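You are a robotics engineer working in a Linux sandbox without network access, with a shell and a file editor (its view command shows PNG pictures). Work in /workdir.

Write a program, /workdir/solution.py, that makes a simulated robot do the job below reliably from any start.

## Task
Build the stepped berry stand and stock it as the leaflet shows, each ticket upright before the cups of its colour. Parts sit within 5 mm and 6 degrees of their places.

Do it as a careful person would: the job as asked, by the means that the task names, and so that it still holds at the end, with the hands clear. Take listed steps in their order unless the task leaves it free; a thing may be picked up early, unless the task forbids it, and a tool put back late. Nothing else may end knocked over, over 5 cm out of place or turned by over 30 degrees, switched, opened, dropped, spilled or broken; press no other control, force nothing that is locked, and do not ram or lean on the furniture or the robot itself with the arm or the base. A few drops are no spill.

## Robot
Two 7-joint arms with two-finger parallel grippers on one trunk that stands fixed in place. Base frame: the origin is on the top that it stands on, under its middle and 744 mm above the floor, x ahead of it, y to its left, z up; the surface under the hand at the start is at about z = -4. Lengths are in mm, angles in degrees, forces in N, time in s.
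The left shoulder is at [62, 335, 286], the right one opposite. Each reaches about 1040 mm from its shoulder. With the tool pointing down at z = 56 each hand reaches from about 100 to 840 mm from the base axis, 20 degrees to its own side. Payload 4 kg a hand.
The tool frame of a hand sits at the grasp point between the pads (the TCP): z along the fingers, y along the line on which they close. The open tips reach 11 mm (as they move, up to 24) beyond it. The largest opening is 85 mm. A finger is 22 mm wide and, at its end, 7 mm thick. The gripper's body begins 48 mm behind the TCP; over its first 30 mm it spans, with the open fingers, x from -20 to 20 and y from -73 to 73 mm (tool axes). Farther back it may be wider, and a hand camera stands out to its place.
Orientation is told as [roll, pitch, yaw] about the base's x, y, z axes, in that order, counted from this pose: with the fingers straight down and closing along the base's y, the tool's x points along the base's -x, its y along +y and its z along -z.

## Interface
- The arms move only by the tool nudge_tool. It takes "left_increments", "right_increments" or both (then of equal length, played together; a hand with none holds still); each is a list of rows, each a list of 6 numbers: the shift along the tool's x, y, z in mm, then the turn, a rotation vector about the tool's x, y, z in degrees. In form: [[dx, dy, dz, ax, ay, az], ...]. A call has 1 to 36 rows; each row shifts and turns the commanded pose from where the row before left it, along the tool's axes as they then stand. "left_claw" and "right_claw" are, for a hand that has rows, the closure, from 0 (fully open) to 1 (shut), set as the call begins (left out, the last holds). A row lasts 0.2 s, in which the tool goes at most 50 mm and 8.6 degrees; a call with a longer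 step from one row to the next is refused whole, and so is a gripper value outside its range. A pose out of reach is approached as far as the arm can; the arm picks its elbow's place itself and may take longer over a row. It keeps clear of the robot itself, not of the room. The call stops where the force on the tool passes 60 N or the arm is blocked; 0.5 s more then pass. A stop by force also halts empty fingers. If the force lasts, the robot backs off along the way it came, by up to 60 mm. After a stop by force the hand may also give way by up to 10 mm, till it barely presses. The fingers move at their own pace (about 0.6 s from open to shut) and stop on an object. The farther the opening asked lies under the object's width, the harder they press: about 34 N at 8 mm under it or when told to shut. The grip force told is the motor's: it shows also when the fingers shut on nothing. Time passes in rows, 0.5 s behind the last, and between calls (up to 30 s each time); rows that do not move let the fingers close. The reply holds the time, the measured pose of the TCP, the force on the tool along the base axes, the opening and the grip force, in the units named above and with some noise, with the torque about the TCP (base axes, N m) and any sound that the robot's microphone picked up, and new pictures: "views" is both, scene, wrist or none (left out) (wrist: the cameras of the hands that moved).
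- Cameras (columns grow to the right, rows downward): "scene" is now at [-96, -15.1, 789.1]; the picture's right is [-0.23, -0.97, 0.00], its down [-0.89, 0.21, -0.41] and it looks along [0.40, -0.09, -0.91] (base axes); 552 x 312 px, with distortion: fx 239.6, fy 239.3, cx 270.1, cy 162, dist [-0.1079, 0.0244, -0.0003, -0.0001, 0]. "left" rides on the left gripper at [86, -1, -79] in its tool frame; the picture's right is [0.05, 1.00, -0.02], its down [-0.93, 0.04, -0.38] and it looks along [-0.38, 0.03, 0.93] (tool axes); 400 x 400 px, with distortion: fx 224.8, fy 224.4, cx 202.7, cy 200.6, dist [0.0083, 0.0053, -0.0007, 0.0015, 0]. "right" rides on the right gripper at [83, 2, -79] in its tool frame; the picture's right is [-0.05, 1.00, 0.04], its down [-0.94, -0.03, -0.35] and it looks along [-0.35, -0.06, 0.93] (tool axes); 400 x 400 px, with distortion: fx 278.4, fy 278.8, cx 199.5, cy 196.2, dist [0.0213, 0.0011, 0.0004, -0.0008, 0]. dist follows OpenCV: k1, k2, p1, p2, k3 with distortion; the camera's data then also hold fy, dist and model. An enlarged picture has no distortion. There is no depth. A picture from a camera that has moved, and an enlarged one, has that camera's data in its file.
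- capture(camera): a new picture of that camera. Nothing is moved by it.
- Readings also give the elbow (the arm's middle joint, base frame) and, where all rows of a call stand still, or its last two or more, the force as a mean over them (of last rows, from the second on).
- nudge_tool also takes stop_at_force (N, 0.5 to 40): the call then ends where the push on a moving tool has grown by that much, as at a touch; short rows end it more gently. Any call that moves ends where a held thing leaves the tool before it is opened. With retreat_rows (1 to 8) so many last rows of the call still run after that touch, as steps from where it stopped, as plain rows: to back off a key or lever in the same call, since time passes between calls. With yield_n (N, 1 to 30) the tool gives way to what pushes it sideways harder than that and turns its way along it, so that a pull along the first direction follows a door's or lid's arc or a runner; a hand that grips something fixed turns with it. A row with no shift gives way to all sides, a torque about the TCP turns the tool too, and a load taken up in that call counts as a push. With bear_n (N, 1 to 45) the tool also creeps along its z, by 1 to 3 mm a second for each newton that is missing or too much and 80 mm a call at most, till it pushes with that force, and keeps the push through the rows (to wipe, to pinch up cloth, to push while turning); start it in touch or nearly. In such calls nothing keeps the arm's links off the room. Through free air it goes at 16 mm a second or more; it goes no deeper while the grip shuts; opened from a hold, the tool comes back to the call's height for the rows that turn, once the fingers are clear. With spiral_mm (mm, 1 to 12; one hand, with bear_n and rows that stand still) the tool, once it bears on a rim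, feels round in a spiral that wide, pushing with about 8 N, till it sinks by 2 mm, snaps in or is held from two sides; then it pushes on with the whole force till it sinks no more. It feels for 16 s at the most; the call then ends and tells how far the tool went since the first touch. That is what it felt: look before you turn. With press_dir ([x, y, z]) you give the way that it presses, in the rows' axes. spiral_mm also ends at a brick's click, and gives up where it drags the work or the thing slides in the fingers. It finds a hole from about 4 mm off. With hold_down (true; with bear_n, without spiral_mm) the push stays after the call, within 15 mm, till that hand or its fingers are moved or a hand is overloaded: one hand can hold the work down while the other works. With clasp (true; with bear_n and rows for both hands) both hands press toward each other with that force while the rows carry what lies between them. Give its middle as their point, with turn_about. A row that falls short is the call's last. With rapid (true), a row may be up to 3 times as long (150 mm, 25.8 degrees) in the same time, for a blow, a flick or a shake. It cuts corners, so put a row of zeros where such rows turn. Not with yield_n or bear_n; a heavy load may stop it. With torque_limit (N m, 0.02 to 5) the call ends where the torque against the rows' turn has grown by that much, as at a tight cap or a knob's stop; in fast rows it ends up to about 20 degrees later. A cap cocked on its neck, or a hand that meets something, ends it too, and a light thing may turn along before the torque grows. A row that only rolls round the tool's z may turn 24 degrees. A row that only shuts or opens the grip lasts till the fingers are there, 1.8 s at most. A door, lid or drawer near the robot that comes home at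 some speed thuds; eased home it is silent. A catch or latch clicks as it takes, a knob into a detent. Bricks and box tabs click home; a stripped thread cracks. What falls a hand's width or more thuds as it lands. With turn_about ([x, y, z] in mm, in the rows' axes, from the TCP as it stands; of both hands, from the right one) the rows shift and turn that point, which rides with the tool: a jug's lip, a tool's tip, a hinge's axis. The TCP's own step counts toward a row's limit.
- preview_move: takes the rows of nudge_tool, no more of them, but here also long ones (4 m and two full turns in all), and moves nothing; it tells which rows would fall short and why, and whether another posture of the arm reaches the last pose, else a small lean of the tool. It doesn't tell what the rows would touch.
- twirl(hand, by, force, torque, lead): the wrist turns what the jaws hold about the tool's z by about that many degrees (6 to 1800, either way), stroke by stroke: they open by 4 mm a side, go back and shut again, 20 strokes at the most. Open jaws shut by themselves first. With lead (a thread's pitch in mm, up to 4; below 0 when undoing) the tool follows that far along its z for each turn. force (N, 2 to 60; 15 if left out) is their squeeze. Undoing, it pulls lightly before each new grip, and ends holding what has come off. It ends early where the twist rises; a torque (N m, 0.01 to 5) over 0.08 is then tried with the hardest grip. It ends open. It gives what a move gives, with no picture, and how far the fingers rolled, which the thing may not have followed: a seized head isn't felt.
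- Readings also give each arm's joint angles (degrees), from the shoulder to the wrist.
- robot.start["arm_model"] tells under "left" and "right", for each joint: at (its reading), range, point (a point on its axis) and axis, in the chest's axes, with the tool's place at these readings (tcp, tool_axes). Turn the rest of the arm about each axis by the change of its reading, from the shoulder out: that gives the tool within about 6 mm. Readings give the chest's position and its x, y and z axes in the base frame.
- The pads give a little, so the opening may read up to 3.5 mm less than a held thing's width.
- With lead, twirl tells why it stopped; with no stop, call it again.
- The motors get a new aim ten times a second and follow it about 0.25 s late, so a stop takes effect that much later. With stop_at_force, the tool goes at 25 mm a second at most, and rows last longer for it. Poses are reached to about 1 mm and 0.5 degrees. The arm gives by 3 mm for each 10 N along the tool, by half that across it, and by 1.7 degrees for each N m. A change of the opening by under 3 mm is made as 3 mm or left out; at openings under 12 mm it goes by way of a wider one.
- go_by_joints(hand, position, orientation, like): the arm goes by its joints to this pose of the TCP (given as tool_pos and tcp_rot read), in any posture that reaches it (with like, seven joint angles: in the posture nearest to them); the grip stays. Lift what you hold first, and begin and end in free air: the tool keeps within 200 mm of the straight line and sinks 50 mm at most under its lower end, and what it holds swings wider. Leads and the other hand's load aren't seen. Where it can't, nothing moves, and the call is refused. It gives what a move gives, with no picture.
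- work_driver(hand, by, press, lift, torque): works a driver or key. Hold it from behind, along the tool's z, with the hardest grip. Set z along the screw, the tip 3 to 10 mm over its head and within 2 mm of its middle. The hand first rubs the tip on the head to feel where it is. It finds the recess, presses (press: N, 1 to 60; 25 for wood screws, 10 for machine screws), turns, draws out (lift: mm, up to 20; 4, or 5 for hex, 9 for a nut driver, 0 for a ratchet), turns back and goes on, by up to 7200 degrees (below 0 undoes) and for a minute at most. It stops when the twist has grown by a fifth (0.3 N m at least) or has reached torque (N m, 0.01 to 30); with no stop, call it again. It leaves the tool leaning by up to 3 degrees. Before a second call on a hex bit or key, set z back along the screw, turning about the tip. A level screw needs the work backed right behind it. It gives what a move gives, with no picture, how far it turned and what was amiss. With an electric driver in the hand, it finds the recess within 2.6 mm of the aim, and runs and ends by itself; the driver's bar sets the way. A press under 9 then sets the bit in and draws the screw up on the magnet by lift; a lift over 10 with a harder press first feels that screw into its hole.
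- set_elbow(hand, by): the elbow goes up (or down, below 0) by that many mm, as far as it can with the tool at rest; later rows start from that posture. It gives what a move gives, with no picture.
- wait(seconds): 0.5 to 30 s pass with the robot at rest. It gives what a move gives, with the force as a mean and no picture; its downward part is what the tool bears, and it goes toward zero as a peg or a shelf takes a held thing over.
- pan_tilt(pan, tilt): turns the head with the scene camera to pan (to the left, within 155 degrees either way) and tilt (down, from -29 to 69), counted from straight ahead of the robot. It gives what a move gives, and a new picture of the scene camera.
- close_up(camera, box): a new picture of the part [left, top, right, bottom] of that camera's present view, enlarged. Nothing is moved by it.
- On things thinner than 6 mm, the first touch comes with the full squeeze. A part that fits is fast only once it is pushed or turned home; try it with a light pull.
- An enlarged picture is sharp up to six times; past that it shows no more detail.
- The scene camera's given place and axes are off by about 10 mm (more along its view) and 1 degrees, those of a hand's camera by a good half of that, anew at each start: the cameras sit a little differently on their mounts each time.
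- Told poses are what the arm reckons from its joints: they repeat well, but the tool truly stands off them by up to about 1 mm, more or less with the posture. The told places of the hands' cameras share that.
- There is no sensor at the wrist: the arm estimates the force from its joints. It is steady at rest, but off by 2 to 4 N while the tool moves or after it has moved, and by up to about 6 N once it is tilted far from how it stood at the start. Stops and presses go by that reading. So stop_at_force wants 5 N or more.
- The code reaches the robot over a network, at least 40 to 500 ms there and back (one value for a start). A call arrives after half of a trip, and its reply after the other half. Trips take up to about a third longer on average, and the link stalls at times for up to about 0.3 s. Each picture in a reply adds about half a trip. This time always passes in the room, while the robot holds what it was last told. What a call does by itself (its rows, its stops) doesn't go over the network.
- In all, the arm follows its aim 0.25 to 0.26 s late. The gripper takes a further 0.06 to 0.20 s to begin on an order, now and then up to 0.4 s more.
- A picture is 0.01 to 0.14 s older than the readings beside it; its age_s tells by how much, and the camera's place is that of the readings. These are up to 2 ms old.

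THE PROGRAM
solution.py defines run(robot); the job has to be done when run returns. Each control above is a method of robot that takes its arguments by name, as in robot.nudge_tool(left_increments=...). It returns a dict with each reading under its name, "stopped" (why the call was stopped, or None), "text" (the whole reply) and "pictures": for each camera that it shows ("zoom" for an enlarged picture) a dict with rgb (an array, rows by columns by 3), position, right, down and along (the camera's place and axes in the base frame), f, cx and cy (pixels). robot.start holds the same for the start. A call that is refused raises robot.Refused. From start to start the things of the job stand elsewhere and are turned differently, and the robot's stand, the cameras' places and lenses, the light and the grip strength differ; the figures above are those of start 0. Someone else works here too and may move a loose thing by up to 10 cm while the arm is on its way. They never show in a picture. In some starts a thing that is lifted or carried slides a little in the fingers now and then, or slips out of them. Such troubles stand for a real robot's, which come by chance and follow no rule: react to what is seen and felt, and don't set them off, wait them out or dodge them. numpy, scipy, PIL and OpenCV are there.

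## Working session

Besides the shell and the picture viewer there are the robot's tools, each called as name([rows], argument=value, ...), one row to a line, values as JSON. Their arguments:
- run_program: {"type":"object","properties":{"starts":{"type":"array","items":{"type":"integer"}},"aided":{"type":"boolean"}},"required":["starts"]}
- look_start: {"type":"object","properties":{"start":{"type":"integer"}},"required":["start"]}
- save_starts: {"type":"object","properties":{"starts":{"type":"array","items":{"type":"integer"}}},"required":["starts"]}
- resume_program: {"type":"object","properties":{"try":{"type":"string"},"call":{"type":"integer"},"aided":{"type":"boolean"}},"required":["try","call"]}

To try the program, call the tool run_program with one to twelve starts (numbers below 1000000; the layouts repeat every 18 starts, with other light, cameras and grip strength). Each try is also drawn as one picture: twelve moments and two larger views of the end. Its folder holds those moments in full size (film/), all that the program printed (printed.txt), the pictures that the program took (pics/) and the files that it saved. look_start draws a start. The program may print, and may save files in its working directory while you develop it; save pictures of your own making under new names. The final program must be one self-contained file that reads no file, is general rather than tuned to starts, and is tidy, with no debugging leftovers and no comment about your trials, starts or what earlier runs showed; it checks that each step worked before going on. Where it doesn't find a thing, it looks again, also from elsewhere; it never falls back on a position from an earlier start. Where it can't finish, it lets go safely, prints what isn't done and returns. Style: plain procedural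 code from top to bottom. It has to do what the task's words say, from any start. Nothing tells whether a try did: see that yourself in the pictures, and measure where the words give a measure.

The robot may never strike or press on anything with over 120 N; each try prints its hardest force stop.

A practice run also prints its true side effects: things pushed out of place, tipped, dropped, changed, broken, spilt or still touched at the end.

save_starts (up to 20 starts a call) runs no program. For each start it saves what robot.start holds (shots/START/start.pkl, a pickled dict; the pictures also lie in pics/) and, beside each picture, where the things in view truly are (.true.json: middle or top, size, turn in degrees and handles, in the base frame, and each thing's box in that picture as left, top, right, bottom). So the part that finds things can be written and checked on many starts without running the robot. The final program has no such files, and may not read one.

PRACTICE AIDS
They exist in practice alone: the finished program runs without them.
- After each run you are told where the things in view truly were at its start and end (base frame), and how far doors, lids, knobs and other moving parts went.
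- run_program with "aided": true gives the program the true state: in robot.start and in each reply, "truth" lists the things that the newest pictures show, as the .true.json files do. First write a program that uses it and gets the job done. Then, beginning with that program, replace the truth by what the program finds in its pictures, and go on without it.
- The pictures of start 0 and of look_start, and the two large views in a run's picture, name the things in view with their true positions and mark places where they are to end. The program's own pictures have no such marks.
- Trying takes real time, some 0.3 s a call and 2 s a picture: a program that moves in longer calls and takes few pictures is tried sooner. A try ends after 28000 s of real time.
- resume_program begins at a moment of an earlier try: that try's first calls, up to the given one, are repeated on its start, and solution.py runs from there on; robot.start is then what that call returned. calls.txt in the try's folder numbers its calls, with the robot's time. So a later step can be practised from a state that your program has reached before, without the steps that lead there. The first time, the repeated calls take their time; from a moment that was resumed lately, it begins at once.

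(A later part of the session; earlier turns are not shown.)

```bash
cd /workdir && cat src/75_move_parts.py
```

```text
# ---------------------------------------------------------------- picking and placing

def take_hold(w, hand, thing, grip):
    w.held[hand], w.hold[hand] = thing, inverse(tool_of(w, hand)) @ thing.pose
    w.grasp[hand] = SimpleNamespace(release=grip.release, hold=w.hold[hand], origin=thing.pose, slid=False,
                                    edge_on=thing.kind in THIN and grip.width < 20, evidence=0.05, false_alarms=0)


def let_go(w, hand):
    """Opens the fingers a little, draws them back and opens them fully."""
    set_fingers(w, hand, w.grasp[hand].release)
    w.held[hand] = None
    glide(w, hand, tool_of(w, hand) @ shift(z=-60), 12)
    set_fingers(w, hand, 85)


def raise_load(w, hand, goal, pace, rest=1):
    nudge(w, hand, np.vstack([rows_between(tool_of(w, hand), goal, pace), np.zeros((rest, 6))]))
    check_hold(w, hand)
    if gap(tool_of(w, hand), goal)[0] > 3:
        glide(w, hand, goal, pace)


def close_in(w, hand, thing, on_thing):
    """Takes the tool by sight and feel to a pose that is given in the thing's frame."""
    check_loose(w, snap(w, hand), thing)
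    if feel(w, hand, thing.pose @ on_thing, 5):
        raise Trouble(f"the fingers met something beside the {thing.name}")


def last_look(w, hand, thing):
    """Updates the place of the thing between the fingers; returns the view."""
    view = snap(w, hand)
    pose, support = refine(w, [view], thing, thing.pose, [1.5, 1.5, 0.3, 0.1, 0.1, 1], [4, 3, 2, 2])
    if support > TRUST[thing.kind]:
        thing.pose = pose
    return view


def slide_on(w, hand, cup, on_cup, opening):
    """Narrows the fingers and then pushes them down over a cup's lid, step by step, until they are there or catch.

    Fingers that are held up short of the opening asked bite hard, so they are set anew until they stand no wider.
    """
    for spare in np.arange(0.45, -0.8, -0.03):
        set_fingers(w, hand, 0)
        if set_fingers(w, hand, opening + spare) < opening + 0.05:
            break
    play = w.reading[hand + "_width"] - opening - spare  # DEV
    up = Z if tilt_of(cup.pose) < 45 else unit(cup.pose[2, :3] - on_cup[:3, 1] * (cup.pose @ on_cup)[2, 1])
    for height in (38, 30):
        close_in(w, hand, cup, shift(*height * up) @ on_cup)
    tool, up, margin = tool_of(w, hand), cup.pose[:3, :3] @ up, 6.0
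    unloaded = np.array(w.reading[hand + "_wrist_force"])
    trace = []  # DEV
    for _ in range(36):
        rows = rows_between(tool, shift(*-up * np.clip(0.5 + margin / 4, 0.5, 1.8)) @ tool, 1.1)
        push = (nudge(w, hand, rows)[hand + "_wrist_force"] - unloaded) @ up
        trace.append("%.0f/%.1f/%.1f" % (push, w.reading[hand + "_width"] - opening - spare, w.reading[hand + "_grip_force"]))  # DEV
        margin = min(6 + 1.2 * w.reading[hand + "_grip_force"], 10.5) - push
        if margin < 0 or (tool_of(w, hand) - cup.pose @ on_cup)[:3, 3] @ up < 3:
            break
    print("  trace", round(spare, 2), round(play, 2), *trace)  # DEV


def lifts_cup(w, hand, cup, grip, least):
    """Tells whether the cup comes along, held with the least force or more, when the fingers are raised a little."""
    view, tool, rim = last_look(w, hand, cup), tool_of(w, hand), CUP.rim * w.scale * Z
    cup.pose = shift(*-tool[:3, 1] * apply(inverse(tool) @ cup.pose, rim)[1]) @ cup.pose
    take_hold(w, hand, cup, grip)
    grasp = w.grasp[hand]
    grasp.imprint = imprint(w, view, cup)
    raise_load(w, hand, shift(z=6) @ tool, 6, 5)
    if length(apply(w.hold[hand], rim) - apply(grasp.hold, rim)) < 2 and grip_force(w, hand) >= least:
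        return True
    glide(w, hand, tool, 3)
    w.held[hand], cup.pose = None, grasp.origin
    return False


def grip_cup(w, hand, cup, grip, on_cup):
    """Grips a cup as lightly as will hold it and tells whether it is held; its feel sets the next one's squeeze."""
    for _ in range(2):
        slide_on(w, hand, cup, on_cup, grip.width - w.squeeze)
        passed, force = gap(tool_of(w, hand), cup.pose @ on_cup)[0] < 8.5, grip_force(w, hand)
        print("  slid", round(gap(tool_of(w, hand), cup.pose @ on_cup)[0], 1), end="")  # DEV
        print("  wedge", round(w.squeeze, 1), round(grip.width - w.reading[hand + "_width"], 1), round(force, 1), not passed)  # DEV
        held = passed and feels_load(w, hand) and lifts_cup(w, hand, cup, grip, 1.3 - 0.25 * len(cup.snags))
        limits = (-0.8, 0.4) if held else (0.4, 0.7) if passed else (-0.8, -0.4)
        change = np.clip((7.2 - force - 1.2 * w.squeeze) / 3.5, *limits)
        w.squeeze = np.clip(w.squeeze + change, CUP_SQUEEZE.least, CUP_SQUEEZE.most + 0.2 * min(len(cup.snags), 4))
        if held:
            return True
        if not passed:
            nudge(w, hand, rows_between(tool_of(w, hand), shift(z=4) @ tool_of(w, hand), 2))
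        set_fingers(w, hand, grip.opening)
        glide(w, hand, cup.pose @ on_cup @ shift(z=-60), 10)
    cup.snags.append(tool_of(w, hand)[:3, 1])
    return False


def pinch(w, hand, opening):
    """Closes the fingers bit by bit until they press lightly; they take no short steps, so each begins wider."""
    for opening in opening - 0.12 * np.arange(30):
        set_fingers(w, hand, opening + 3.6)
        set_fingers(w, hand, opening)
        if grip_force(w, hand) > 1.5:
            break


def grip_board(w, hand, thing, grip, on_thing):
    """Grips firmly, but a ticket only lightly where it is taken edge to edge; tells whether the fingers hold it."""
    for short in (28, 0):
        close_in(w, hand, thing, on_thing @ shift(z=-short))
    last_look(w, hand, thing)
    if thing.kind == "ticket" and grip.width > 20:
        set_fingers(w, hand, grip.width + 4)
        feel(w, hand, shift(z=-4) @ tool_of(w, hand), 1)
        pinch(w, hand, grip.width + 0.8)
    else:
        set_fingers(w, hand, grip.width - np.interp(w.strength, STRENGTHS, SQUEEZE))
    print("  grip", round(w.reading[hand + "_width"] - grip.width, 1), w.reading[hand + "_grip_force"])  # DEV
    if w.reading[hand + "_width"] < grip.width + 2.5 and feels_load(w, hand):
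        take_hold(w, hand, thing, grip)
    return w.held[hand] is thing


def pick(w, plan):
    thing, hand = plan.thing, plan.hand
    print(thing.name, hand, "cost", round(plan.cost, 1), "lean", round(180 - tilt_of(plan.tool)), thing.pose[:3, 3])  # DEV
    on_thing = inverse(thing.pose) @ plan.tool
    thing.misses[hand] += 1
    travel(w, other_hand(hand), PARKED)
    travel(w, hand, plan.joints)
    view = snap(w, hand)
    check_loose(w, view, thing)
    check_neighbours(w, view, thing, thing.pose[:3, 3])
    try:
        glide(w, hand, thing.pose @ on_thing @ shift(z=-60), 10, plan.grip.opening)
        if not (grip_cup if thing.kind == "cup" else grip_board)(w, hand, thing, plan.grip, on_thing):
            raise Trouble(f"the fingers did not get hold of the {thing.name}")
    except Trouble:
        if not w.held[hand]:
            set_fingers(w, hand, plan.grip.opening)
            glide(w, hand, plan.tool @ shift(z=-HOVER), 12)
        raise
    origin = w.grasp[hand].origin
    if thing.sunk and gap(thing.rack, origin)[0] < 8:
        thing.rack = shift(*origin[:2, 3], thing.rack[2, 3]) @ turn(Z, yaw_of(origin))
    thing.sunk = 0
    raise_load(w, hand, shift(z=LIFT) @ origin @ inverse(w.grasp[hand].hold), 8)


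def carry_over(w, hand, targets):
    """Takes the held thing above the handiest of the targets; returns that target and the view from there."""
    thing, grasp = w.held[hand], w.grasp[hand]
    for _ in range(4):
        if grasp.slid:
            measure_slide(w, hand)
        cost, tool, joints = best_approach(w, hand, thing, targets @ inverse(w.hold[hand]), grasp.release, False)
        if cost == np.inf:
            raise Trouble(f"the {thing.name} cannot be set down as it is held")
        target = tool @ w.hold[hand]
        travel(w, hand, joints)
        view = check_hold(w, hand)
        if not grasp.slid and max(gap(tool @ w.hold[hand], target)) < 8:
            break
    return target, view


def goals_of(thing, seated_pose):
    """The poses in which the thing may be let go into its seat."""
    return seated_pose @ shift(z=LET_GO[thing.kind]) @ likenesses(thing)


def insert(w, hand, base, seat):
    """Sets the held thing into a seat of the base; returns the seat turned the way in which the thing went in."""
    thing, grasp = w.held[hand], w.grasp[hand]
    entry, free = ENTRY[thing.kind] * w.scale, LET_GO[thing.kind]
    for attempt, (x, y) in enumerate(PROBES):
        grasp.slid |= attempt == 2 and grasp.edge_on
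        if attempt == 0 or grasp.slid:
            target, view = carry_over(w, hand, goals_of(thing, base.pose @ seat))
            seat = inverse(base.pose) @ target @ shift(z=-free)
            if base is w.plinth:
                watch_stand(w, view)
        glide(w, hand, base.pose @ seat @ shift(x, y, entry + 10) @ inverse(w.hold[hand]), 8)
        check_base(w, check_hold(w, hand), base)
        if grasp.slid and attempt % 3 < 2:
            continue
        tool = base.pose @ seat @ shift(x, y) @ inverse(w.hold[hand])
        for height in (6, 3):
            glide(w, hand, shift(z=entry + height) @ tool, 4)
        feel(w, hand, shift(z=free - 1) @ tool, 2.5)
        thing.sunk = RACK.depth * (base is not w.plinth)
        check_hold(w, hand)
        distance, angle = misfit(thing, thing.pose, base.pose @ seat @ shift(z=free))
        print("  in", d6(base.pose @ seat, thing.pose))  # DEV
        if distance < 0.42 * (entry - free) and angle < (5 if thing.colour else 2.5):
            let_go(w, hand)
            thing.pose = base.pose @ seat
            return seat
        thing.sunk = 0
        glide(w, hand, shift(z=8) @ tool_of(w, hand), 4)
    raise Trouble(f"the {thing.name} did not go into its seat")


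def put_down(w, hand, rests):
    """Sets the held thing down in one of the poses."""
    thing = w.held[hand]
    rest, view = carry_over(w, hand, rests)
    check_neighbours(w, view, thing, rest[:3, 3])
    if any(gap(rest, slot)[0] < 1 for slot in free_slots(w, thing)):
        insert(w, hand, new_thing("slot", rest), np.eye(4))
        return
    glide(w, hand, shift(z=30) @ rest @ inverse(w.hold[hand]), 8)
    check_hold(w, hand)
    glide(w, hand, shift(z=20) @ rest @ inverse(w.hold[hand]), 6)
    feel(w, hand, shift(z=-1.5) @ rest @ inverse(w.hold[hand]), 2.5)
    let_go(w, hand)
    thing.pose = rest
    if thing.kind == "ticket" and 5 < tilt_of(rest) < 20:
        thing.sunk = RACK.depth
        check_lean(w, thing)


def shove(w, plan):
    travel(w, other_hand(plan.hand), PARKED)
    travel(w, plan.hand, plan.joints)
    check_loose(w, snap(w, plan.hand), plan.thing)
    glide(w, plan.hand, plan.tool @ shift(z=-60), 10, 0)
    touched, end = feel(w, plan.hand, plan.tool, 4), shift(*plan.stroke) @ plan.tool
    if plan.on_top:
        nudge(w, plan.hand, np.vstack([np.zeros((6, 6)), rows_between(plan.tool, end, 5)]), bear_n=9)
    elif not touched:
        feel(w, plan.hand, end, 4)
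    lose(w, plan.thing)


def fetch(w, name, seat):
    """Picks up a thing of that name so that it can go into the seat, by way of a rest if need be; returns the hand."""
    choice = [thing for thing in loose(w) if thing.name == name and thing.pose is not None]
    if not choice:
        raise Trouble(f"no {name} was found")
    goals, options = goals_of(choice[0], w.plinth.pose @ seat), grips(w, choice[0])
    strays = [thing for thing in choice if thing.last_seen is not None]
    for _ in range(6):
        plan = plan_fetch(w, strays, options, goals) or plan_fetch(w, choice, options, goals)
        if not plan:
            break
        try:
            pick(w, plan)
        except Trouble:
            doubt(w, plan.thing)
            raise
        if gap(plan.target, goals[0])[0] < 1:
            return plan.hand
        put_down(w, plan.hand, plan.target @ likenesses(plan.thing))
    for thing in choice if not plan else ():
        level = thing.kind in THIN and abs(thing.pose[2, 1]) > 0.99
        plan = level and plan_shove(w, thing, True) or not thing.sunk and plan_shove(w, thing, False)
        if plan:
            shove(w, plan)
            raise Trouble(f"the {name} had to be slid into the open")
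    for thing in strays:
        lose(w, thing)
    raise Trouble(f"no {name} can be taken to its seat")


def set_aside(w, hand):
    """Puts the held thing in a safe place, or else lets it go just above where it was."""
    thing, grasp = w.held[hand], w.grasp[hand]
    back_off(w, hand)
    for rests in rest_choices(w, thing):
        tools = rests @ inverse(w.hold[hand])
        if len(rests) and best_approach(w, hand, thing, tools, grasp.release, False)[0] < np.inf:
            put_down(w, hand, rests)
            return
    put_down(w, hand, shift(z=6) @ grasp.origin[None])
    lose(w, thing)


def lower_here(w, hand):
    thing = w.held[hand]
    feel(w, hand, shift(z=w.table - heights(w, thing, thing.pose)[0]) @ tool_of(w, hand), 5)
    let_go(w, hand)
```

```bash
cd /workdir && cat src/72_check.py src/78_recover.py src/80_world.py
```

```text
# ---------------------------------------------------------------- checking by sight

def seated(w):
    return [thing for thing in w.things if thing.seat is not None]


def loose(w):
    return [thing for thing in w.things[1:] if thing.seat is None]


def lose(w, thing):
    thing.last_seen, thing.pose, thing.seat = middle_of(w, thing, thing.pose), None, None


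def doubt(w, thing):
    """After a failed pick, a thing is looked at anew if it has fallen over or has been missed again and again."""
    if thing.pose is not None and not any(w.held.values()):
        if tilt_of(thing.pose) > 10 or sum(thing.misses.values()) % 3 == 0:
            lose(w, thing)


def whole_stand(w):
    """The plinth and all that sits on it as one thing."""
    edges, core = [w.plinth.edges], [w.plinth.core]
    for part in seated(w):
        seat = sized(np.eye(4), 1 / w.scale) @ sized(part.seat, w.scale)
        edges.append(moved_edges(part.edges, seat))
        core.append(moved(part.blocks, seat))
    return varied(w.plinth, edges=np.vstack(edges), core=np.vstack(core))


def set_base(w, base, pose, leeway=0.0):
    """Notes a new place of the stand or of a slot; its anchor follows to within the leeway."""
    base.pose = shift(*pose[:2, 3], base.pose[2, 3]) @ turn(Z, yaw_of(pose))
    distance, angle = gap(base.pose, base.anchor)
    base.anchor = between(base.pose, base.anchor, leeway / max(distance, 2 * angle, leeway + 1e-6))
    for thing in seated(w):
        thing.pose = w.plinth.pose @ thing.seat


def overview(w):
    return snap_at(w, "scene", apply(w.plinth.pose, np.vstack([oblong(0, 0, z, 340, 290) for z in (0, 130)])))


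def check_base(w, view, base):
    """Updates the place of the stand or of a slot from a close view; returns the share of its outline that was seen.

    The fit starts from the anchor, so that the errors of poor views do not add up.
    """
    shape = whole_stand(w) if base is w.plinth else base
    pose, support = refine(varied(w, things=loose(w)), [view], shape, base.anchor,
                           [1.2, 1.2, 1.2, 0.15, 0.15, 0.5], [8, 5, 3, 2, 2])
    print("  stand", d6(base.anchor, pose)[[0, 1, 2, 5]], round(support, 2))  # DEV
    if support < 0.25 or gap(pose, base.anchor)[0] > 5:
        return 0.0
    set_base(w, base, pose, 0.7)
    return support


def watch_stand(w, close):
    """Makes sure with the scene camera and a close view that the stand has not been moved."""
    view, stand, world = overview(w), whole_stand(w), varied(w, things=loose(w))
    pose, support = refine(world, [view], stand, stand.pose, [8, 8, 0.1, 0.01, 0.01, 3], [14, 12, 8, 5, 3, 2, 2])
    seen = support > 0.55 and len(visible_edges(world, view, stand, pose)) > 60
    print("  watch", d6(w.plinth.anchor, pose)[[0, 1, 5]], round(support, 2), len(visible_edges(world, view, stand, pose)))  # DEV
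    if seen and sum(gap(pose, stand.anchor)) > 2:
        set_base(w, w.plinth, pose)
    if check_base(w, close, w.plinth) < 0.55 and not seen:
        w.stand_lost = True
        raise Trouble("the stand is not seen where it was")


def check_loose(w, view, thing):
    """Updates the place of a thing that is about to be taken."""
    before = thing.pose
    spin = 0.01 if thing.kind == "cup" and tilt_of(before) < 10 else 2
    pose, support = locate(w, view, thing, [3, 3, 0.3, 0.1, 0.1, spin])
    print("  loose", d6(before, pose)[[0, 1, 2, 5]], round(support, 2))  # DEV
    if support > TRUST[thing.kind]:
        thing.pose = pose
    elif not find_upright(w, view, thing, (before[:3, 3], 130)):
        lose(w, thing)
    if thing.pose is None or gap(before, thing.pose)[0] > 7:
        raise Trouble(f"the {thing.name} is not where it was")


def check_lean(w, thing):
    """Measures how a thing that was put into a wide groove has come to lean."""
    views = close_views(w, middle_of(w, thing, thing.pose), 250, ALL_ROUND)
    if views:
        thing.pose = best_match(w, views, thing, thing.pose @ turn(X, np.arange(-40, 41, 10)), ANYHOW)[0]
        print("  LEAN", tilt_of(thing.pose))  # DEV


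def check_neighbours(w, view, thing, point):
    """Updates the places of the other loose things round the point, as far as the view shows them well."""
    for other in loose(w):
        if other is thing or other.pose is None:
            continue
        spots = apply(sized(other.pose, w.scale), other.spots)
        shown = open_to(w, view, spots) & ~hidden(spots, eye_of(w, view), part_blocks(w, [other]), 0)
        if shown.mean() < 0.8 or length(spots - point).min() > 180:
            continue
        before = other.pose
        pose, trust = best_match(w, [view], other, [before], [4, 4, 0.1, 0.1, 0.1, 2])
        if trust > TRUST[other.kind]:
            other.pose = pose
        elif not find_upright(w, view, other, (before[:3, 3], 130)) and painted(w, [view], other, before) < 0.5:
            lose(w, other)
        if other.pose is None or gap(before, other.pose)[0] > 7:
            raise Trouble(f"the {other.name} has been moved")


def check_seat(w, views, thing):
    """Tells whether a part sits where it belongs; if not, it counts as lost."""
    shown = sum(len(visible_edges(w, view, thing, thing.pose)) for view in views)
    pose, support = refine(w, views, thing, thing.pose, [2, 2, 2, 2, 2, 2], [8, 5, 3, 2, 2])
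    if thing.kind == "cup" and support < 0.65:
        tipped = thing.pose @ turn(Z, np.arange(0, 360, 60)) @ shift(z=5) @ turn(X, 14)
        askew = best_match(w, views, thing, tipped, ANYHOW)
        if askew[1] > support + 0.22:
            pose, support = askew
    distance, angle = misfit(thing, pose, thing.pose)
    print("  seat", thing.name, d6(thing.pose, pose), round(support, 2), shown)  # DEV
    if shown > 11 * len(views) and (support < 0.35 or distance > 4.5 or angle > 5.5):
        lose(w, thing)
    return thing.seat is not None


# ---------------------------------------------------------------- watching what the fingers hold

def texture(view):
    logs = np.log(view.image + 12)
    return np.tanh((cv2.GaussianBlur(logs, (0, 0), 1.5) - cv2.GaussianBlur(logs, (0, 0), 5)) / 0.08)


def imprint(w, view, cup):
    """Points on the near side of a cup and the pattern that they show."""
    heights = np.r_[np.arange(4, 46, 3), np.arange(46, 62)]
    radii = np.interp(heights, [0, CUP.rim, 55, 62], [CUP.foot_radius, CUP.neck_radius, 16, 0])
    points = np.vstack([circle(0, 0, z, radius, int(2.5 * radius)) for z, radius in zip(heights, radii)]) * w.scale
    eye = apply(inverse(cup.pose), eye_of(w, view))
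    points = points[(unit(points - np.minimum(points[:, 2:] + 2, 35) * Z) * unit(eye - points)).sum(1) > 0.2]
    return points, sample(texture(view), project(lens_of(w, view) @ cup.pose, points)).ravel()


def track_cup(w, view, tool, grasp, swing):
    """The slid and swung pose in which a held cup shows its imprint best, and how well it does."""
    pose, (points, pattern) = tool @ grasp.hold, grasp.imprint
    pivot = shift(*apply(pose, CUP.rim * w.scale * Z)) @ turn(Z, bearing(*tool[:2, 1]) - 90)
    image, slide = texture(view), np.zeros(3)
    coarse = np.arange(-6, 7, 2), np.arange(-12, 21, 1.5), swing + np.arange(-18, 19, 3)
    for ranges in (coarse, 3 * [np.arange(-1.5, 1.6, 0.5)]):
        slides = slide + np.stack(np.meshgrid(*ranges), -1).reshape(-1, 3)
        poses = turn(Y, slides[:, 2])
        poses[:, 0, 3], poses[:, 2, 3] = slides[:, 0], -slides[:, 1]
        poses = pivot @ poses @ inverse(pivot) @ pose
        seen = (sample(image, project(lens_of(w, view) @ some, points)) for some in np.array_split(poses, 10))
        match = np.concatenate([unit(some.reshape(len(some), -1)) @ unit(pattern) for some in seen])
        best = np.argmax(match - np.abs(slides) @ [0.02, 0.005, 0.005])
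        slide = slides[best]
    return poses[best], match[best]


def ends_in_place(w, view, thing, pose):
    """Tells whether the edges across a thin part are where the pose puts them; edge-on, they alone betray a slide."""
    edges = visible_edges(w, view, thing, pose)
    edges = edges[np.abs(edges[:, 4]) > 0.9]
    if len(edges) < 2:
        return True
    offset, strength = find_steps(view, *edge_pixels(lens_of(w, view) @ sized(pose, w.scale), edges), edges[:, 12:], 14)
    return strength @ (np.abs(offset) < 3.2) > 0.4 * (strength + 0.01).sum()


def track_board(w, view, tool, grasp, thing):
    """The pose of a held flat part; notes in the grasp when it has slid."""
    axes = shift(*-tool[:3, 3]) @ tool
    steady, support = refine(w, [view], thing, tool @ grasp.hold, [0.4, 0.8, 0.3, 0.3, 0.15, 0.3], [3, 2, 2], axes)
    print("  board", round(support, 2), end="")  # DEV
    if grasp.edge_on:
        grasp.slid |= grasp.false_alarms < 2 and not ends_in_place(w, view, thing, steady)
        print(" SLID" * bool(grasp.slid), end="")  # DEV
        grasp.evidence += support ** 4
        grasp.hold = between(grasp.hold, inverse(tool) @ steady, support ** 4 / grasp.evidence)
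        return tool @ grasp.hold
    slid, better = locate(w, view, thing, [3, 0.8, 3, 0.4, 4, 0.4], axes)
    needed = 0.93 if thing.kind == "ticket" and support > 0.3 else 0.4  # a swung ticket's face looks much the same
    if better < needed or better < support + 0.05 or gap(slid, steady)[0] < 2.5 and support > 0.65:
        return steady
    print(" SLID", round(better, 2), end="")  # DEV
    grasp.hold = inverse(tool) @ slid
    return slid


def feels_load(w, hand):
    return w.reading[hand + "_width"] > 1.5 and grip_force(w, hand) > 0.2


def check_hold(w, hand):
    """Updates how the thing sits in the fingers; returns the view."""
    view, thing, grasp = snap(w, hand), w.held[hand], w.grasp[hand]
    tool, pose = tool_of(w, hand), thing.pose
    if thing.kind == "cup":
        found, match = track_cup(w, view, tool, grasp, 0)
        if match < 0.45:
            swung = [track_cup(w, view, tool, grasp, swing) for swing in (-33, 33)]
            found, match = max([(found, match), *swung], key=lambda pair: pair[1])
        print("  match", round(match, 2), end="")  # DEV
        pose = found if match > 0.33 else pose if feels_load(w, hand) else None
    else:
        pose = track_board(w, view, tool, grasp, thing) if feels_load(w, hand) else None
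    if pose is None:
        w.held[hand] = None
        lose(w, thing)
        lost(w, hand)  # DEV
        set_fingers(w, hand, grasp.release)
        raise Trouble(f"the {thing.name} slipped out")
    print("  held", d6(tool, pose @ inverse(w.hold[hand])), w.reading[hand + "_width"], w.reading[hand + "_grip_force"])  # DEV
    thing.pose, w.hold[hand] = pose, inverse(tool) @ pose
    return view


def measure_slide(w, hand):
    """Shows the scene camera the face of a part that the hand's camera sees edge-on, to measure how it is held."""
    thing, grasp, side = w.held[hand], w.grasp[hand], np.sign(w.arms[hand].shoulder[1])
    back_off(w, hand)
    places = grid([240, 0], [421, 241], 60, [240, 300]) * [1, side, 1]
    facing = [shift(*place) @ turn(Z, bearing(*(w.head[:2, 3] - place[:2])) - 90) @ turn(X, 35) for place in places]
    visit(w, hand, np.array([pose @ turn(Z, spin) @ DOWN for pose in facing for spin in (0, 180)]))
    close, tool = check_hold(w, hand), tool_of(w, hand)
    face, axes = snap_at(w, "scene", apply(thing.pose, thing.edges[:, :3] * 1.5 - 15 * Z)), shift(*-tool[:3, 3]) @ tool
    pose, support = locate(w, face, thing, [8, 0.5, 8, 0.3, 10, 0.3], axes)
    print("  MEASURE", d6(tool, pose @ inverse(w.hold[hand])), round(support, 2), end="")  # DEV
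    if support > 0.5:
        pose = refine(w, [face, close], thing, pose, [3, 0.5, 3, 0.3, 3, 0.3], [6, 4, 3, 2, 2], axes)[0]
        pose = refine(w, [close], thing, pose, [2, 0.8, 0.2, 0.3, 0.1, 0.3], [5, 3, 2, 2], axes)[0]
        print("", d6(tool, pose @ inverse(w.hold[hand])))  # DEV
    if support > 0.5 and max(gap(pose, thing.pose)) > 1:
        thing.pose, grasp.evidence = pose, 0.2
        w.hold[hand] = grasp.hold = inverse(tool) @ pose
    else:
        grasp.false_alarms += 1
    grasp.slid = False


# ---------------------------------------------------------------- after a mishap

def clear_hand(w, hand):
    """Raises the hand and parks it, unless it still holds something."""
    try:
        back_off(w, hand)
        if w.held[hand]:
            check_hold(w, hand)
    except Trouble as trouble:
        print(f"On raising the {hand} hand: {trouble}.")
    if not w.held[hand]:
        travel(w, hand, PARKED)
        set_fingers(w, hand, 85)


def clear_hands(w):
    for hand in HANDS:
        clear_hand(w, hand)


def find_stand(w):
    for hand in HANDS:
        travel(w, hand, ALOFT if w.held[hand] else PARKED)
    stand = whole_stand(w)
    if not find_upright(varied(w, things=loose(w)), panorama(w), stand, (stand.pose[:3, 3], 130)):
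        raise Trouble("the stand was not found again")
    set_base(w, w.plinth, stand.pose)
    w.stand_lost = False


def sightings(w, near):
    """Views in which to seek a lost thing, each with the part of the table to search: near the point, then all."""
    near = np.r_[near[:2], w.table]
    yield snap_at(w, "scene", near + circle(0, 0, 0, 190)), (near, 170)
    for view in close_views(w, near, 400, [(None, 10)]):
        yield view, (near, 200)
    whole = panorama(w)
    yield whole, None
    for point in patrol(w, whole, near):
        for view in close_views(w, point, 460, [(None, 0)]):
            yield view, None


def examine(w, thing, pose):
    """Looks from close by and from several sides at what seems to be the lost thing; tells whether it is."""
    thing.pose, middle = pose, middle_of(w, thing, pose)
    views = close_views(w, middle, 250 if thing.colour else 340, ALL_ROUND)
    thing.pose, thing.sunk = None, 0
    if not views:
        return False
    pose, trust = match_fallen(w, views, thing, (middle, 80))
    if thing.rack is not None and length(thing.rack[:3, 3] - middle) < 100:
        racked = best_match(w, views, varied(thing, sunk=RACK.depth), [thing.rack], [5, 2, 0.5, 2, 0.1, 1])
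        if racked[1] > max(trust - 0.03, FOUND[thing.kind]):
            (pose, trust), thing.sunk = racked, RACK.depth
    print("  EXAMINE", thing.name, pose is not None and (middle_of(w, thing, pose), round(tilt_of(pose))), round(trust, 2))  # DEV
    if trust > FOUND[thing.kind]:
        thing.pose = lettering_up(w, views[0], thing, pose) if thing.kind == "ticket" and tilt_of(pose) > 20 else pose
    return thing.pose is not None


def find_lost(w, thing):
    """Looks for a thing until it is found or the whole table has been seen."""
    for view, around in sightings(w, 300 * X if thing.last_seen is None else thing.last_seen):
        if thing.sunk:
            if find_upright(w, view, thing, around) and examine(w, thing, thing.pose):
                return
        else:
            pose, trust = match_fallen(w, [view], thing, around)
            print("  SEEK", thing.name, view.camera, pose is not None and (middle_of(w, thing, pose), round(tilt_of(pose))), round(trust, 2))  # DEV
            if trust > 0.8 * FOUND[thing.kind] and examine(w, thing, pose):
                return


def recover(w, name):
    """Finds again what has gone astray; a part that turns out to sit in an open seat stays there."""
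    for thing in loose(w):
        if thing.pose is None and (thing.last_seen is not None or thing.name == name) and not any(w.held.values()):
            find_lost(w, thing)
            if thing.pose is None:
                thing.last_seen, thing.sunk = None, 0
                continue
            for wanted, seat in open_steps(w):
                if wanted == thing.name and max(misfit(thing, thing.pose, w.plinth.pose @ seat)) < 4:
                    thing.seat = seat


def inspect_stand(w):
    """Looks from several sides whether the parts that bear nothing still sit where they belong."""
    views = close_views(w, apply(w.plinth.pose, 60 * Z), 360, [(-70, -10), (0, 20), (70, -10)])
    for view in views:
        check_base(w, view, w.plinth)
    parts = seated(w)
    for thing in parts:
        if thing.colour or not any(other.kind == {"side": "tread", "tread": "cup"}[thing.kind] for other in parts):
            if not check_seat(w, views, thing):
                print(f"The {thing.name} has left its seat.")
    clear_hands(w)


# ---------------------------------------------------------------- the job

def new_world(robot):
    start = robot.start
    w = SimpleNamespace(robot=robot, reading=start, arms={hand: read_arm(start, hand) for hand in HANDS},
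                        head=camera_pose(start["pictures"]["scene"]), balance=dict.fromkeys(CAMERAS, np.ones(3)),
                        held=dict.fromkeys(HANDS), hold={}, grasp={}, strength=0.0, stand_lost=False,
                        squeeze=CUP_SQUEEZE.first, random=np.random.default_rng(0))
    w.cameras = {camera: {**picture, "rgb": None, "size": np.array(picture["rgb"].shape[1::-1])}
                 for camera, picture in start["pictures"].items()}
    w.mount = {hand: inverse(tool_of(w, hand)) @ camera_pose(start["pictures"][hand]) for hand in HANDS}
    return w


def open_steps(w):
    """Names and seats of the parts that the stand still lacks, in the leaflet's order."""
    p = PLINTH
    rows = [(p.groove_y + (i - 1) * SIDE.run, p.groove_floor + SIDE.low + i * SIDE.rise) for i in range(3)]
    steps = [("side", (i * p.groove_x, p.groove_y, p.groove_floor), 90) for i in (-1, 1)]
    steps += [("tread", (0, y, z), 0) for y, z in rows]
    steps += [(f"{colour} cup", (i * TREAD.pitch, y, z + TREAD.pocket_floor), 0)
              for i, colour in enumerate(w.columns, -1) for y, z in rows]
    steps += [(f"{colour} ticket", (i * p.pitch, p.rail_y, p.slot_floor), 0) for i, colour in enumerate(w.columns, -1)]
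    steps = [(name, shift(*w.scale * np.array(place)) @ turn(Z, yaw)) for name, place, yaw in steps]
    return [(name, seat) for name, seat in steps if not any(gap(seat, thing.seat)[0] < 1 for thing in seated(w))]


def do_step(w, name, seat):
    hand = next((hand for hand in HANDS if w.held[hand]), None) or fetch(w, name, seat)
    thing = w.held[hand]
    thing.seat = insert(w, hand, w.plinth, seat)
    view = snap(w, hand)
    check_base(w, view, w.plinth)
    if not check_seat(w, [view], thing):
        raise Trouble(f"the {thing.name} is not in its seat")


def regroup(w, failures):
    """Frees the hands after a mishap, and looks the stand over when mishaps keep coming."""
    clear_hands(w)
    if w.stand_lost:
        find_stand(w)
    for hand in HANDS:
        if w.held[hand] and failures > 1:
            set_aside(w, hand)
    if failures % 3 == 0 and seated(w):
        inspect_stand(w)


def build(w):
    """Works through the steps, trying each again after a mishap; tells whether the stand passed the last look."""
    failures, most_seated = 0, 0
    while failures < 14:
        checkpoint(w)  # DEV
        try:
            if failures:
                regroup(w, failures)
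            if open_steps(w):
                recover(w, open_steps(w)[0][0])
            if open_steps(w):
                do_step(w, *open_steps(w)[0])
            if len(seated(w)) > most_seated:
                failures, most_seated = 0, len(seated(w))
            if not open_steps(w):
                inspect_stand(w)
                if not open_steps(w):
                    return True
                failures += 1
        except Trouble as trouble:
            print(f"Trying again: {trouble}.")
            failures += 1
    return False


def give_up(w):
    """Puts down what the hands hold, if need be on whatever is below, and takes the hands away."""
    for hand in HANDS:
        for way in (set_aside, lower_here, clear_hand):
            try:
                if w.held[hand] or way is clear_hand:
                    way(w, hand)
            except Trouble as trouble:
                print(f"On freeing the {hand} hand: {trouble}.")


def run(robot):
    w = new_world(robot)
    if not survey(w):
        give_up(w)
        print("Not done: nothing has been built, because the table could not be surveyed.")
    elif build(w):
        print("The stand is built and stocked.")
    else:
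        give_up(w)
        print("Not done:", ", ".join(name for name, _ in open_steps(w)) or "the last look at the stand")
```

```bash
cd /workdir && cat src/40_act.py; cat dev/build.sh dev/final.sh dev/quiet.py dev/pc.py dev/x_load.py dev/x_first.py dev/h.sh dev/blk.sh
```

```text
# ---------------------------------------------------------------- moving

def call(w, control, **arguments):
    try:
        reply = getattr(w.robot, control)(**arguments)
    except w.robot.Refused as refusal:
        raise Refusal(f"{control} was refused: {refusal}") from None
    if "left_tool_pos" in reply:
        w.reading = reply
        for hand, thing in w.held.items():
            if thing:
                thing.pose = tool_of(w, hand) @ w.hold[hand]
    return reply


def tool_of(w, hand):
    roll, pitch, yaw = w.reading[hand + "_tcp_rot"]
    return shift(*w.reading[hand + "_tool_pos"]) @ turn(Z, yaw) @ turn(Y, pitch) @ turn(X, roll) @ DOWN


def joints_of(w, hand):
    return np.array(w.reading[hand + "_joint angles"])


def nudge(w, hand, rows, opening=None, **options):
    if opening is not None:
        options[hand + "_claw"] = float(np.clip(1 - opening / 85, 0, 1))
    return call(w, "nudge_tool", **{hand + "_increments": np.asarray(rows, float).tolist()}, **options)


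def set_fingers(w, hand, opening):
    return nudge(w, hand, np.zeros((3, 6)), opening)[hand + "_width"]


def grip_force(w, hand):
    """The fingers' force; a small one is lost in the noise of a single reading."""
    forces = [w.reading[hand + "_grip_force"]]
    while len(forces) < (8 if max(forces) > 0.24 else 3) and forces[0] < 2.5:
        forces.append(call(w, "wait", seconds=0.5)[hand + "_grip_force"])
    return np.mean(forces)


def rows_between(start, goal, pace):
    distance, angle = gap(start, goal)
    count = min(34, int(max(distance / pace, angle / min(8.0, pace))) + 1)
    poses = np.array([between(start, goal, i / count) for i in range(count + 1)])
    steps = inverse(poses[:-1]) @ poses[1:]
    return np.c_[steps[:, :3, 3], rotation_vector(steps)]


def glide(w, hand, goal, pace=25, opening=None):
    """Moves the tool along a straight line and lets it settle."""
    reply = nudge(w, hand, np.vstack([rows_between(tool_of(w, hand), goal, pace), np.zeros((1, 6))]), opening)
    distance, angle = gap(tool_of(w, hand), goal)
    if reply["stopped"] or distance > 8 or angle > 3:
        raise Trouble(reply["stopped"] or f"the {hand} hand fell short")


def feel(w, hand, goal, pace, force=8):
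    """Moves the tool along a straight line until it touches something; tells whether it did."""
    rows = np.vstack([rows_between(tool_of(w, hand), goal, pace), np.zeros((1, 6))])
    return bool(nudge(w, hand, rows, stop_at_force=force)["stopped"])


def carried_balls(w, hand):
    blocks = hand_blocks(w.reading[hand + "_width"])
    if w.held[hand]:
        blocks = np.vstack([blocks, moved(w.held[hand].blocks, w.hold[hand], w.scale)])
    return beads(blocks, 14)


def posture_room(w, hand, joints):
    """Clearance of the whole arm with its load; the limbs need more of it than the hand."""
    skip = [w.held[hand]]
    return np.minimum(hand_room(w, hand, chain(w.arms[hand], joints)[0], carried_balls(w, hand), skip),
                      limb_room(w, hand, joints, skip) - 5)


def route(w, hand, goal, detour):
    """Postures to pass on a clear way to the goal posture, or None; a detour goes in shorter legs."""
    arm, start = w.arms[hand], joints_of(w, hand)
    ends = np.array([start, goal])
    end_tools, end_room = chain(arm, ends)[0], np.minimum(posture_room(w, hand, ends), 25)
    nodes = [ends]
    for way in (np.array([Z, Z]), unit(Z - 2 * end_tools[:, :3, 2])):
        joints = ends
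        for rise in (50, 100, 150, 200):
            tools = end_tools.copy()
            tools[:, :3, 3] += rise * way
            joints, reached = follow(arm, joints, tools)
            nodes.append(joints[reached])
    for share in (0, 0.33, 0.67, 1):
        first, *_, last = start + (goal - start) * share
        nodes += [[[first * keep, lean, 0, bend, 0, 180 - lean - bend, last]]
                  for keep in (1, 0.6) for lean, bend in ((-12, 115), (8, 100), (3, 86), (25, 70))]
    scatter = w.random.normal(size=(40, 7)) * [30, 20, 30, 20, 20, 25, 40]
    nodes.append((start + goal) / 2 + scatter + [0, -10, 0, -10, 0, 10, 0])
    for spread in (8, 16, 28) if detour else ():
        nodes.append(w.random.normal(start + (goal - start) * np.linspace(-2, 3, 70).clip(0, 1)[:, None], spread))
    nodes = np.vstack(nodes)
    usable = (joint_room(arm, nodes) > 3) & (posture_room(w, hand, nodes) > end_room.min() - 2)
    nodes = nodes[(np.arange(len(nodes)) < 2) | usable]
    costs = np.abs(nodes[:, None] - nodes).max(-1) + 0.3 * length(nodes[:, None] - nodes) + 25
    if detour:
        costs *= w.random.uniform(1, 2, costs.shape) * costs / 100
        costs[0, 1] = costs[1, 0] = np.inf
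    checked = set()
    for _ in range(900 if detour else 300):
        before = dijkstra(costs, indices=1, return_predecessors=True)[1]
        if before[0] < 0:
            break
        path = [0]
        while path[-1] != 1:
            path.append(before[path[-1]])
        legs = [leg for leg in zip(path, path[1:]) if leg not in checked]
        if not legs:
            return nodes[path[1:]]
        for a, b in legs:
            joints = np.linspace(nodes[a], nodes[b], int(length(nodes[a] - nodes[b]) / 3) + 8)
            tools = chain(arm, joints)[0]
            away = length(tools[:, None, :3, 3] - end_tools[:, :3, 3])
            checked.add((a, b))
            if (posture_room(w, hand, joints) < np.minimum((end_room - 3 + away / 10).min(1), 22)).any():
                costs[a, b] = costs[b, a] = np.inf
    return None


def travel(w, hand, goal):
    """Takes the arm to a posture, by a detour if there is no plain way or the robot refuses it."""
    if np.abs(joints_of(w, hand) - goal).max() < 1.5:
        return
    for detour in (False, True, True, True):
        way = route(w, hand, goal, detour)
        if way is None:
            continue
        try:
            for joints in way:
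                tool = chain(w.arms[hand], joints)[0][0]
                angles = Rotation.from_matrix((tool @ DOWN)[:3, :3]).as_euler("xyz", degrees=True)
                reply = call(w, "go_by_joints", hand=hand, position=tool[:3, 3].tolist(), orientation=angles.tolist(),
                             like=joints.tolist())
                if reply["stopped"] or gap(tool_of(w, hand), tool)[0] > 10:
                    raise Trouble(reply["stopped"] or f"the {hand} arm fell short")
        except Refusal:
            print("REFUSED", joints_of(w, hand), joints)  # DEV
            continue
        call(w, "wait", seconds=0.5)
        return
    raise Trouble(f"there is no clear way for the {hand} arm")


def best_postures(w, hand, paths, skip=()):
    """For each row of tool poses, the best posture in which to begin it and its cost (infinite if there is none)."""
    arm, swivels = w.arms[hand], np.array([0, 14, -14, 28, -28, 44, -44, 60, -60, 80, -80])
    poses = np.repeat(paths, len(swivels), 0)
    first, usable = postures(arm, poses[:, 0], np.tile(swivels, len(paths)))
    cost = np.where(usable, np.tile((swivels / 60) ** 2, len(paths)) + (first[:, 0] / 115) ** 6, np.inf)
    joints, worst, reserve = first.copy(), np.zeros(len(first)), 2 * (w.held[hand] is None)
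    for i in range(paths.shape[1]):
        alive = np.flatnonzero(np.isfinite(cost))
        if not len(alive):
            break
        joints[alive], reached = follow(arm, joints[alive], poses[alive, i])
        slack, room = joint_room(arm, joints[alive]), limb_room(w, hand, joints[alive], skip)
        cost[alive[~reached | (slack < 1 + reserve) | (room < 10 + reserve)]] = np.inf
        strain = (np.maximum(1 - slack / 16, 0) ** 2 + np.maximum(1 - room / 50, 0) ** 2
                  + 0.3 * np.maximum(1 - np.abs(joints[alive, 5]) / 20, 0) ** 2)
        worst[alive] = np.maximum(worst[alive], 5 * strain)
    cost = (cost + worst).reshape(len(paths), -1)
    return first.reshape(len(paths), -1, 7)[np.arange(len(paths)), cost.argmin(1)], cost.min(1)


def visit(w, hand, tools, costs=0.0):
    """Takes the tool to whichever of the poses suits the arm best."""
    joints, strain = best_postures(w, hand, tools[:, None], [w.held[hand]])
    strain += costs + np.abs(joints - joints_of(w, hand)).max(1) / 200
    strain[hand_room(w, hand, tools, carried_balls(w, hand), [w.held[hand]]) < 22] = np.inf
    if not np.isfinite(strain.min()):
        raise Trouble(f"the {hand} hand cannot get there")
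    travel(w, hand, joints[strain.argmin()])


def back_off(w, hand):
    """Raises the hand a little, as far as that goes."""
    tool = tool_of(w, hand)
    if tool[2, 3] < 200:
        nudge(w, hand, rows_between(tool, shift(z=LIFT) @ tool, 15))


# ---------------------------------------------------------------- taking pictures

def camera_pose(picture):
    pose = shift(*picture["position"])
    pose[:3, :3] = Rotation.from_matrix(np.c_[picture["right"], picture["down"], picture["along"]]).as_matrix()
    return pose


def snap(w, camera, box=None):
    """An undistorted view, white balanced, with the robot's shape at that moment, less the camera's own housing."""
    box = [int(value) for value in ([0, 0, *w.cameras[camera]["size"]] if box is None else box)]
    picture = call(w, "close_up", camera=camera, box=box)["pictures"]["zoom"]
    pose, robot = camera_pose(picture), np.vstack([arm_blocks(w, "left"), arm_blocks(w, "right"), mast_blocks()[:-1]])
    return SimpleNamespace(camera=camera, pose=pose, focal=picture["f"], middle=np.r_[picture["cx"], picture["cy"]],
                           image=(picture["rgb"] * w.balance[camera]).astype(np.float32), maps={},
                           robot=robot[block_distances(pose[:3, 3], robot) > 25])


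def snap_at(w, camera, points):
    """An enlarged view that frames the points as far as the camera sees them."""
    data = w.cameras[camera]
    pose = w.head if camera == "scene" else tool_of(w, camera) @ w.mount[camera]
    seen = apply(inverse(pose @ twist(w.correction[camera])), points)
    flat = np.clip(seen[:, :2] / np.maximum(seen[:, 2:], 1), -1.5, 1.5)
    radius = (flat ** 2).sum(1, keepdims=True)
    size, (first, second) = data["size"], data.get("dist", (0, 0))[:2]
    pixels = np.clip(flat * (1 + first * radius + second * radius ** 2) * data["f"] + [data["cx"], data["cy"]], 0, size)
    span = size * np.clip((np.ptp(pixels, axis=0) / size).max(), 0.22, 1)
    corner = np.clip((pixels.min(0) + pixels.max(0) - span) / 2, 0, size - span)
    return snap(w, camera, np.r_[corner, corner + span])


def turn_head(w, pan, tilt):
    w.head = camera_pose(call(w, "pan_tilt", pan=float(pan), tilt=float(tilt))["pictures"]["scene"])


def stitched(tiles):
    """One view from enlarged views that were taken from the same place."""
    focal = tiles[0].focal
    middle = np.max([tile.middle * focal / tile.focal for tile in tiles], 0)
    size = middle + np.max([(tile.image.shape[1::-1] - tile.middle) * focal / tile.focal for tile in tiles], 0)
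    total = 0
    for tile in tiles:
        zoom = focal / tile.focal
        weight = np.outer(*[np.hanning(count) for count in tile.image.shape[:2]])[..., None] ** 2 + 1e-6
        total += cv2.warpAffine((np.dstack([tile.image, np.ones_like(weight)]) * weight).astype(np.float32),
                                np.c_[zoom * np.eye(2), middle - zoom * tile.middle], tuple(size.astype(int)))
    return varied(tiles[0], middle=middle, image=total[..., :3] / np.maximum(total[..., 3:], 1e-12))


def panorama(w):
    size = w.cameras["scene"]["size"]
    corners = [np.array([x, y]) for y in (0, 0.32, 0.64) for x in (0, 0.32, 0.64)]
    return stitched([snap(w, "scene", np.r_[corner * size, (corner + 0.36) * size]) for corner in corners])


#!/bin/bash
cd /workdir
cat src/*.py "$@" > solution.py
python3 -m py_compile solution.py
#!/bin/bash
cd /workdir
python3 - <<'P'
import glob,re
parts=[]
for f in sorted(glob.glob('src/*.py')):
    s=''.join(l for l in open(f) if '# DEV' not in l)
    parts.append(s.strip('\n'))
s='\n\n\n'.join(parts)+'\n'
s=re.sub(r'\n{4,}','\n\n\n',s)
open('solution.py','w').write(s)
P
python3 -m py_compile solution.py
import builtins, pickle, time
_W = []
def print(*a, **k):
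    with open('log.txt', 'a') as f:
        builtins.print(*a, file=f, **k)
np.set_printoptions(precision=2, suppress=True, linewidth=200)
_snap, _call, _N, _C = snap, call, [0], [0]
TRUTH = {}
def call(w, control, **a):
    _C[0] += 1
    j0 = control == 'go_by_joints' and joints_of(w, a['hand'])
    try:
        r = _call(w, control, **a)
    except Refusal as e:
        print('   [%d] WHY' % _C[0], str(e)[:230]); raise
    if control == 'go_by_joints' and (r['stopped'] or np.abs(joints_of(w, a['hand']) - a['like']).max() > 8 or length(tool_of(w, a['hand'])[:3, 3] - a['position']) > 5):
        print('   [%d] ODD' % _C[0], a['hand'], j0, np.array(a['like']), joints_of(w, a['hand']), np.array(a['position']), tool_of(w, a['hand'])[:3, 3], joints_of(w, other_hand(a['hand'])), r['text'].split('clock')[0][:300])
    if r.get('truth'): TRUTH['last'] = r['truth']
    if r.get('stopped'): print('   [%d] %s stopped: %s' % (_C[0], control, r['stopped'][:90]))
    if control != 'close_up' and ('sound' in r['text'] or 'hear' in r['text']): print('   [%d] SOUND' % _C[0], [l for l in r['text'].split('\n') if 'sound' in l or 'hear' in l])
    return r
def state(w):
    d = {k: v for k, v in vars(w).items() if k != 'robot'}
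    d['reading'] = {k: v for k, v in w.reading.items() if k != 'pictures'}
    return d
def snap(w, camera, box=None):
    v = _snap(w, camera, box)
    d = state(w)
    d['things'] = [SimpleNamespace(**{k: x for k, x in vars(t).items() if k not in ('edges', 'spots', 'core', 'blocks')}) for t in w.things]
    d['held'] = {h: next((i for i, t in enumerate(w.things) if t is w.held[h]), None) for h in HANDS}
    d.pop('plinth'); d.pop('steps', None)
    pickle.dump(({**vars(v), 'image': cv2.imencode('.png', np.clip(v.image, 0, 255).astype(np.uint8))[1]}, d), open('v%04d.pkl' % _C[0], 'wb'))
    return v
def checkpoint(w):
    pickle.dump(state(w), open('w%04d.pkl' % _C[0], 'wb'))
    print('== call', _C[0], 'clock', w.reading['clock'], 'cpu', round(time.process_time()))
def d6(a, b):
    e = inverse(a) @ b
    return np.r_[e[:3, 3], rotation_vector(e)]

_glide = glide
def glide(w, hand, goal, *a, **k):
    j0, t0 = joints_of(w, hand), tool_of(w, hand)
    try:
        return _glide(w, hand, goal, *a, **k)
    except Trouble:
        print('   GLIDE', _C[0], 'wanted', d6(t0, goal), 'miss', d6(goal, tool_of(w, hand)), j0, joints_of(w, hand), w.reading['text'].split('\n')[0][:200])
        raise

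def lost(w, hand):
    snap(w, 'scene')
    print('LOST', [(t['name'], t['centre'], t['tilt']) for t in call(w, 'capture', camera='scene').get('truth', []) if t['tilt']])
import sys,glob,cv2,os,numpy as np
def zs(r): return sorted(glob.glob(r+'/pics/*_zoom.png'),key=lambda f:int(os.path.basename(f).split('_')[0]))
def table(r): return dict(zip([int(l.split()[0]) for l in open(r+'/calls.txt') if 'close_up' in l],zs(r)))
if __name__=='__main__':
    ims=[]
    for a in sys.argv[1:]:
        if '_' in a: r='runs/'+a; t=table(r); continue
        im=cv2.imread(t[int(a)]); im=cv2.resize(im,(300,300),interpolation=cv2.INTER_AREA); im=(255*(im/255)**0.75).astype(np.uint8)
        cv2.putText(im,r.split("start")[1]+':'+a,(2,14),0,.5,(0,255,255)); ims.append(im)
    while len(ims)%6: ims.append(ims[0]*0)
    cv2.imwrite('pics/a.png',np.vstack([np.hstack(ims[i:i+6]) for i in range(0,len(ims),6)]))
import glob, json
def loaded_world(robot):
    best, fresh = None, new_world(robot)
    for r in [r for r in glob.glob('/workdir/runs/04[3]_*') + glob.glob('/workdir/runs/0[5-9]*') if glob.glob(r + '/w0*.pkl') and glob.glob(r + '/film.png')] + ['/workdir/runs/020_start1', '/workdir/runs/020_start3', '/workdir/runs/035_start74', '/workdir/runs/035_start72']:
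        w = SimpleNamespace(**pickle.load(open(sorted(glob.glob(r + '/w0*.pkl'))[0], 'rb')))
        e = length(w.mount['left'][:3, 3] - fresh.mount['left'][:3, 3])
        if best is None or e < best[0]: best = (e, w, r)
    w = best[1]
    if best[0] > 0.25: return None
    for k in ('robot', 'reading', 'arms', 'head', 'cameras', 'mount', 'held', 'hold', 'grasp', 'random', 'stand_lost', 'squeeze'): setattr(w, k, getattr(fresh, k))
    w.things = [varied(new_thing(t.kind, t.pose, t.colour), sunk=t.sunk, rack=getattr(t, 'rack', None)) for t in w.things]; w.plinth = w.things[0]
    print(best[2], round(best[0], 1), w.strength)
    return w
def rec(**k):
    with open('rec.txt', 'a') as f: f.write(json.dumps({a: round(float(b), 2) if not isinstance(b, str) else b for a, b in k.items()}) + '\n')
def each_cup(w, depth=16, leans=(0, 12, -12)):
    cups = [t for t in w.things if t.kind == 'cup']; last = 'right'; s = w.scale
    clear_hands(w)
    for i, cup in enumerate(cups):
        opts = []
        for l in leans:
            g = new_grip(s * (CUP.rim - 1) * Z, 2 * s * CUP.rim_radius, depth, np.eye(4), l, 0)
            opts += [(best_approach(w, h, cup, cup.pose @ likenesses(cup) @ g.pose, g.width + 15, True), h, g) for h in HANDS]
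        (c, tool, joints), hand, g = min(opts, key=lambda o: o[0][0] + o[2].cost + 2 * (o[1] != last))
        if c == np.inf: continue
        last = hand
        try:
            travel(w, other_hand(hand), PARKED); travel(w, hand, joints)
            rel = shift(*-cup.pose[:3, 3]) @ tool
            check_loose(w, snap(w, hand), cup)
            glide(w, hand, shift(z=30) @ shift(*cup.pose[:3, 3]) @ rel, 10, g.width + 12)
            yield i, hand, cup, rel
        except Trouble as e:
            print('T', e)
        set_fingers(w, hand, g.width + 12); back_off(w, hand)
def any_world(robot):
    w = loaded_world(robot)
    if w is None:
        w = new_world(robot); survey(w); checkpoint(w)
    return w
_open_steps = open_steps
def run(robot):
    w = new_world(robot); survey(w)
    global open_steps
    open_steps = lambda w: [s for s in _open_steps(w) if s[0] in ('side', 'tread')]
    builtins.print(build(w))
#!/bin/bash
cd /workdir
grep -E "Trying again|LOST|SOUND|GLIDE|REFUSED|EXAMINE|^The |^Not done|^On |DROP|SKIP| cost |wedge|== call" runs/$1/log.txt | sed 's/array//g; s/ *match.*LOST.*/L/; s/LOST.*/L/; s/GLIDE.*/GLIDE/; s/the //g; s/EXAMINE/EX/; s/is not where it was/notwhere/; s/fingers met something beside/met/; s/  */ /g; s/ clock.*//; s/Trying again: /T:/; s/\.[0-9]*\([] ]\)/\1/g' | cut -c1-${2:-110} | tr '\n' '|' | sed 's/== call/\n@/g'
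#!/bin/bash
awk -v n="$2" '/^== call/{p=($3==n)} p' /workdir/runs/$1/log.txt | sed 's/  */ /g; s/\(\.[0-9]\)[0-9]*\([] ]\)/\1\2/g' | grep -v "^ trace" | cut -c1-${3:-100}
```

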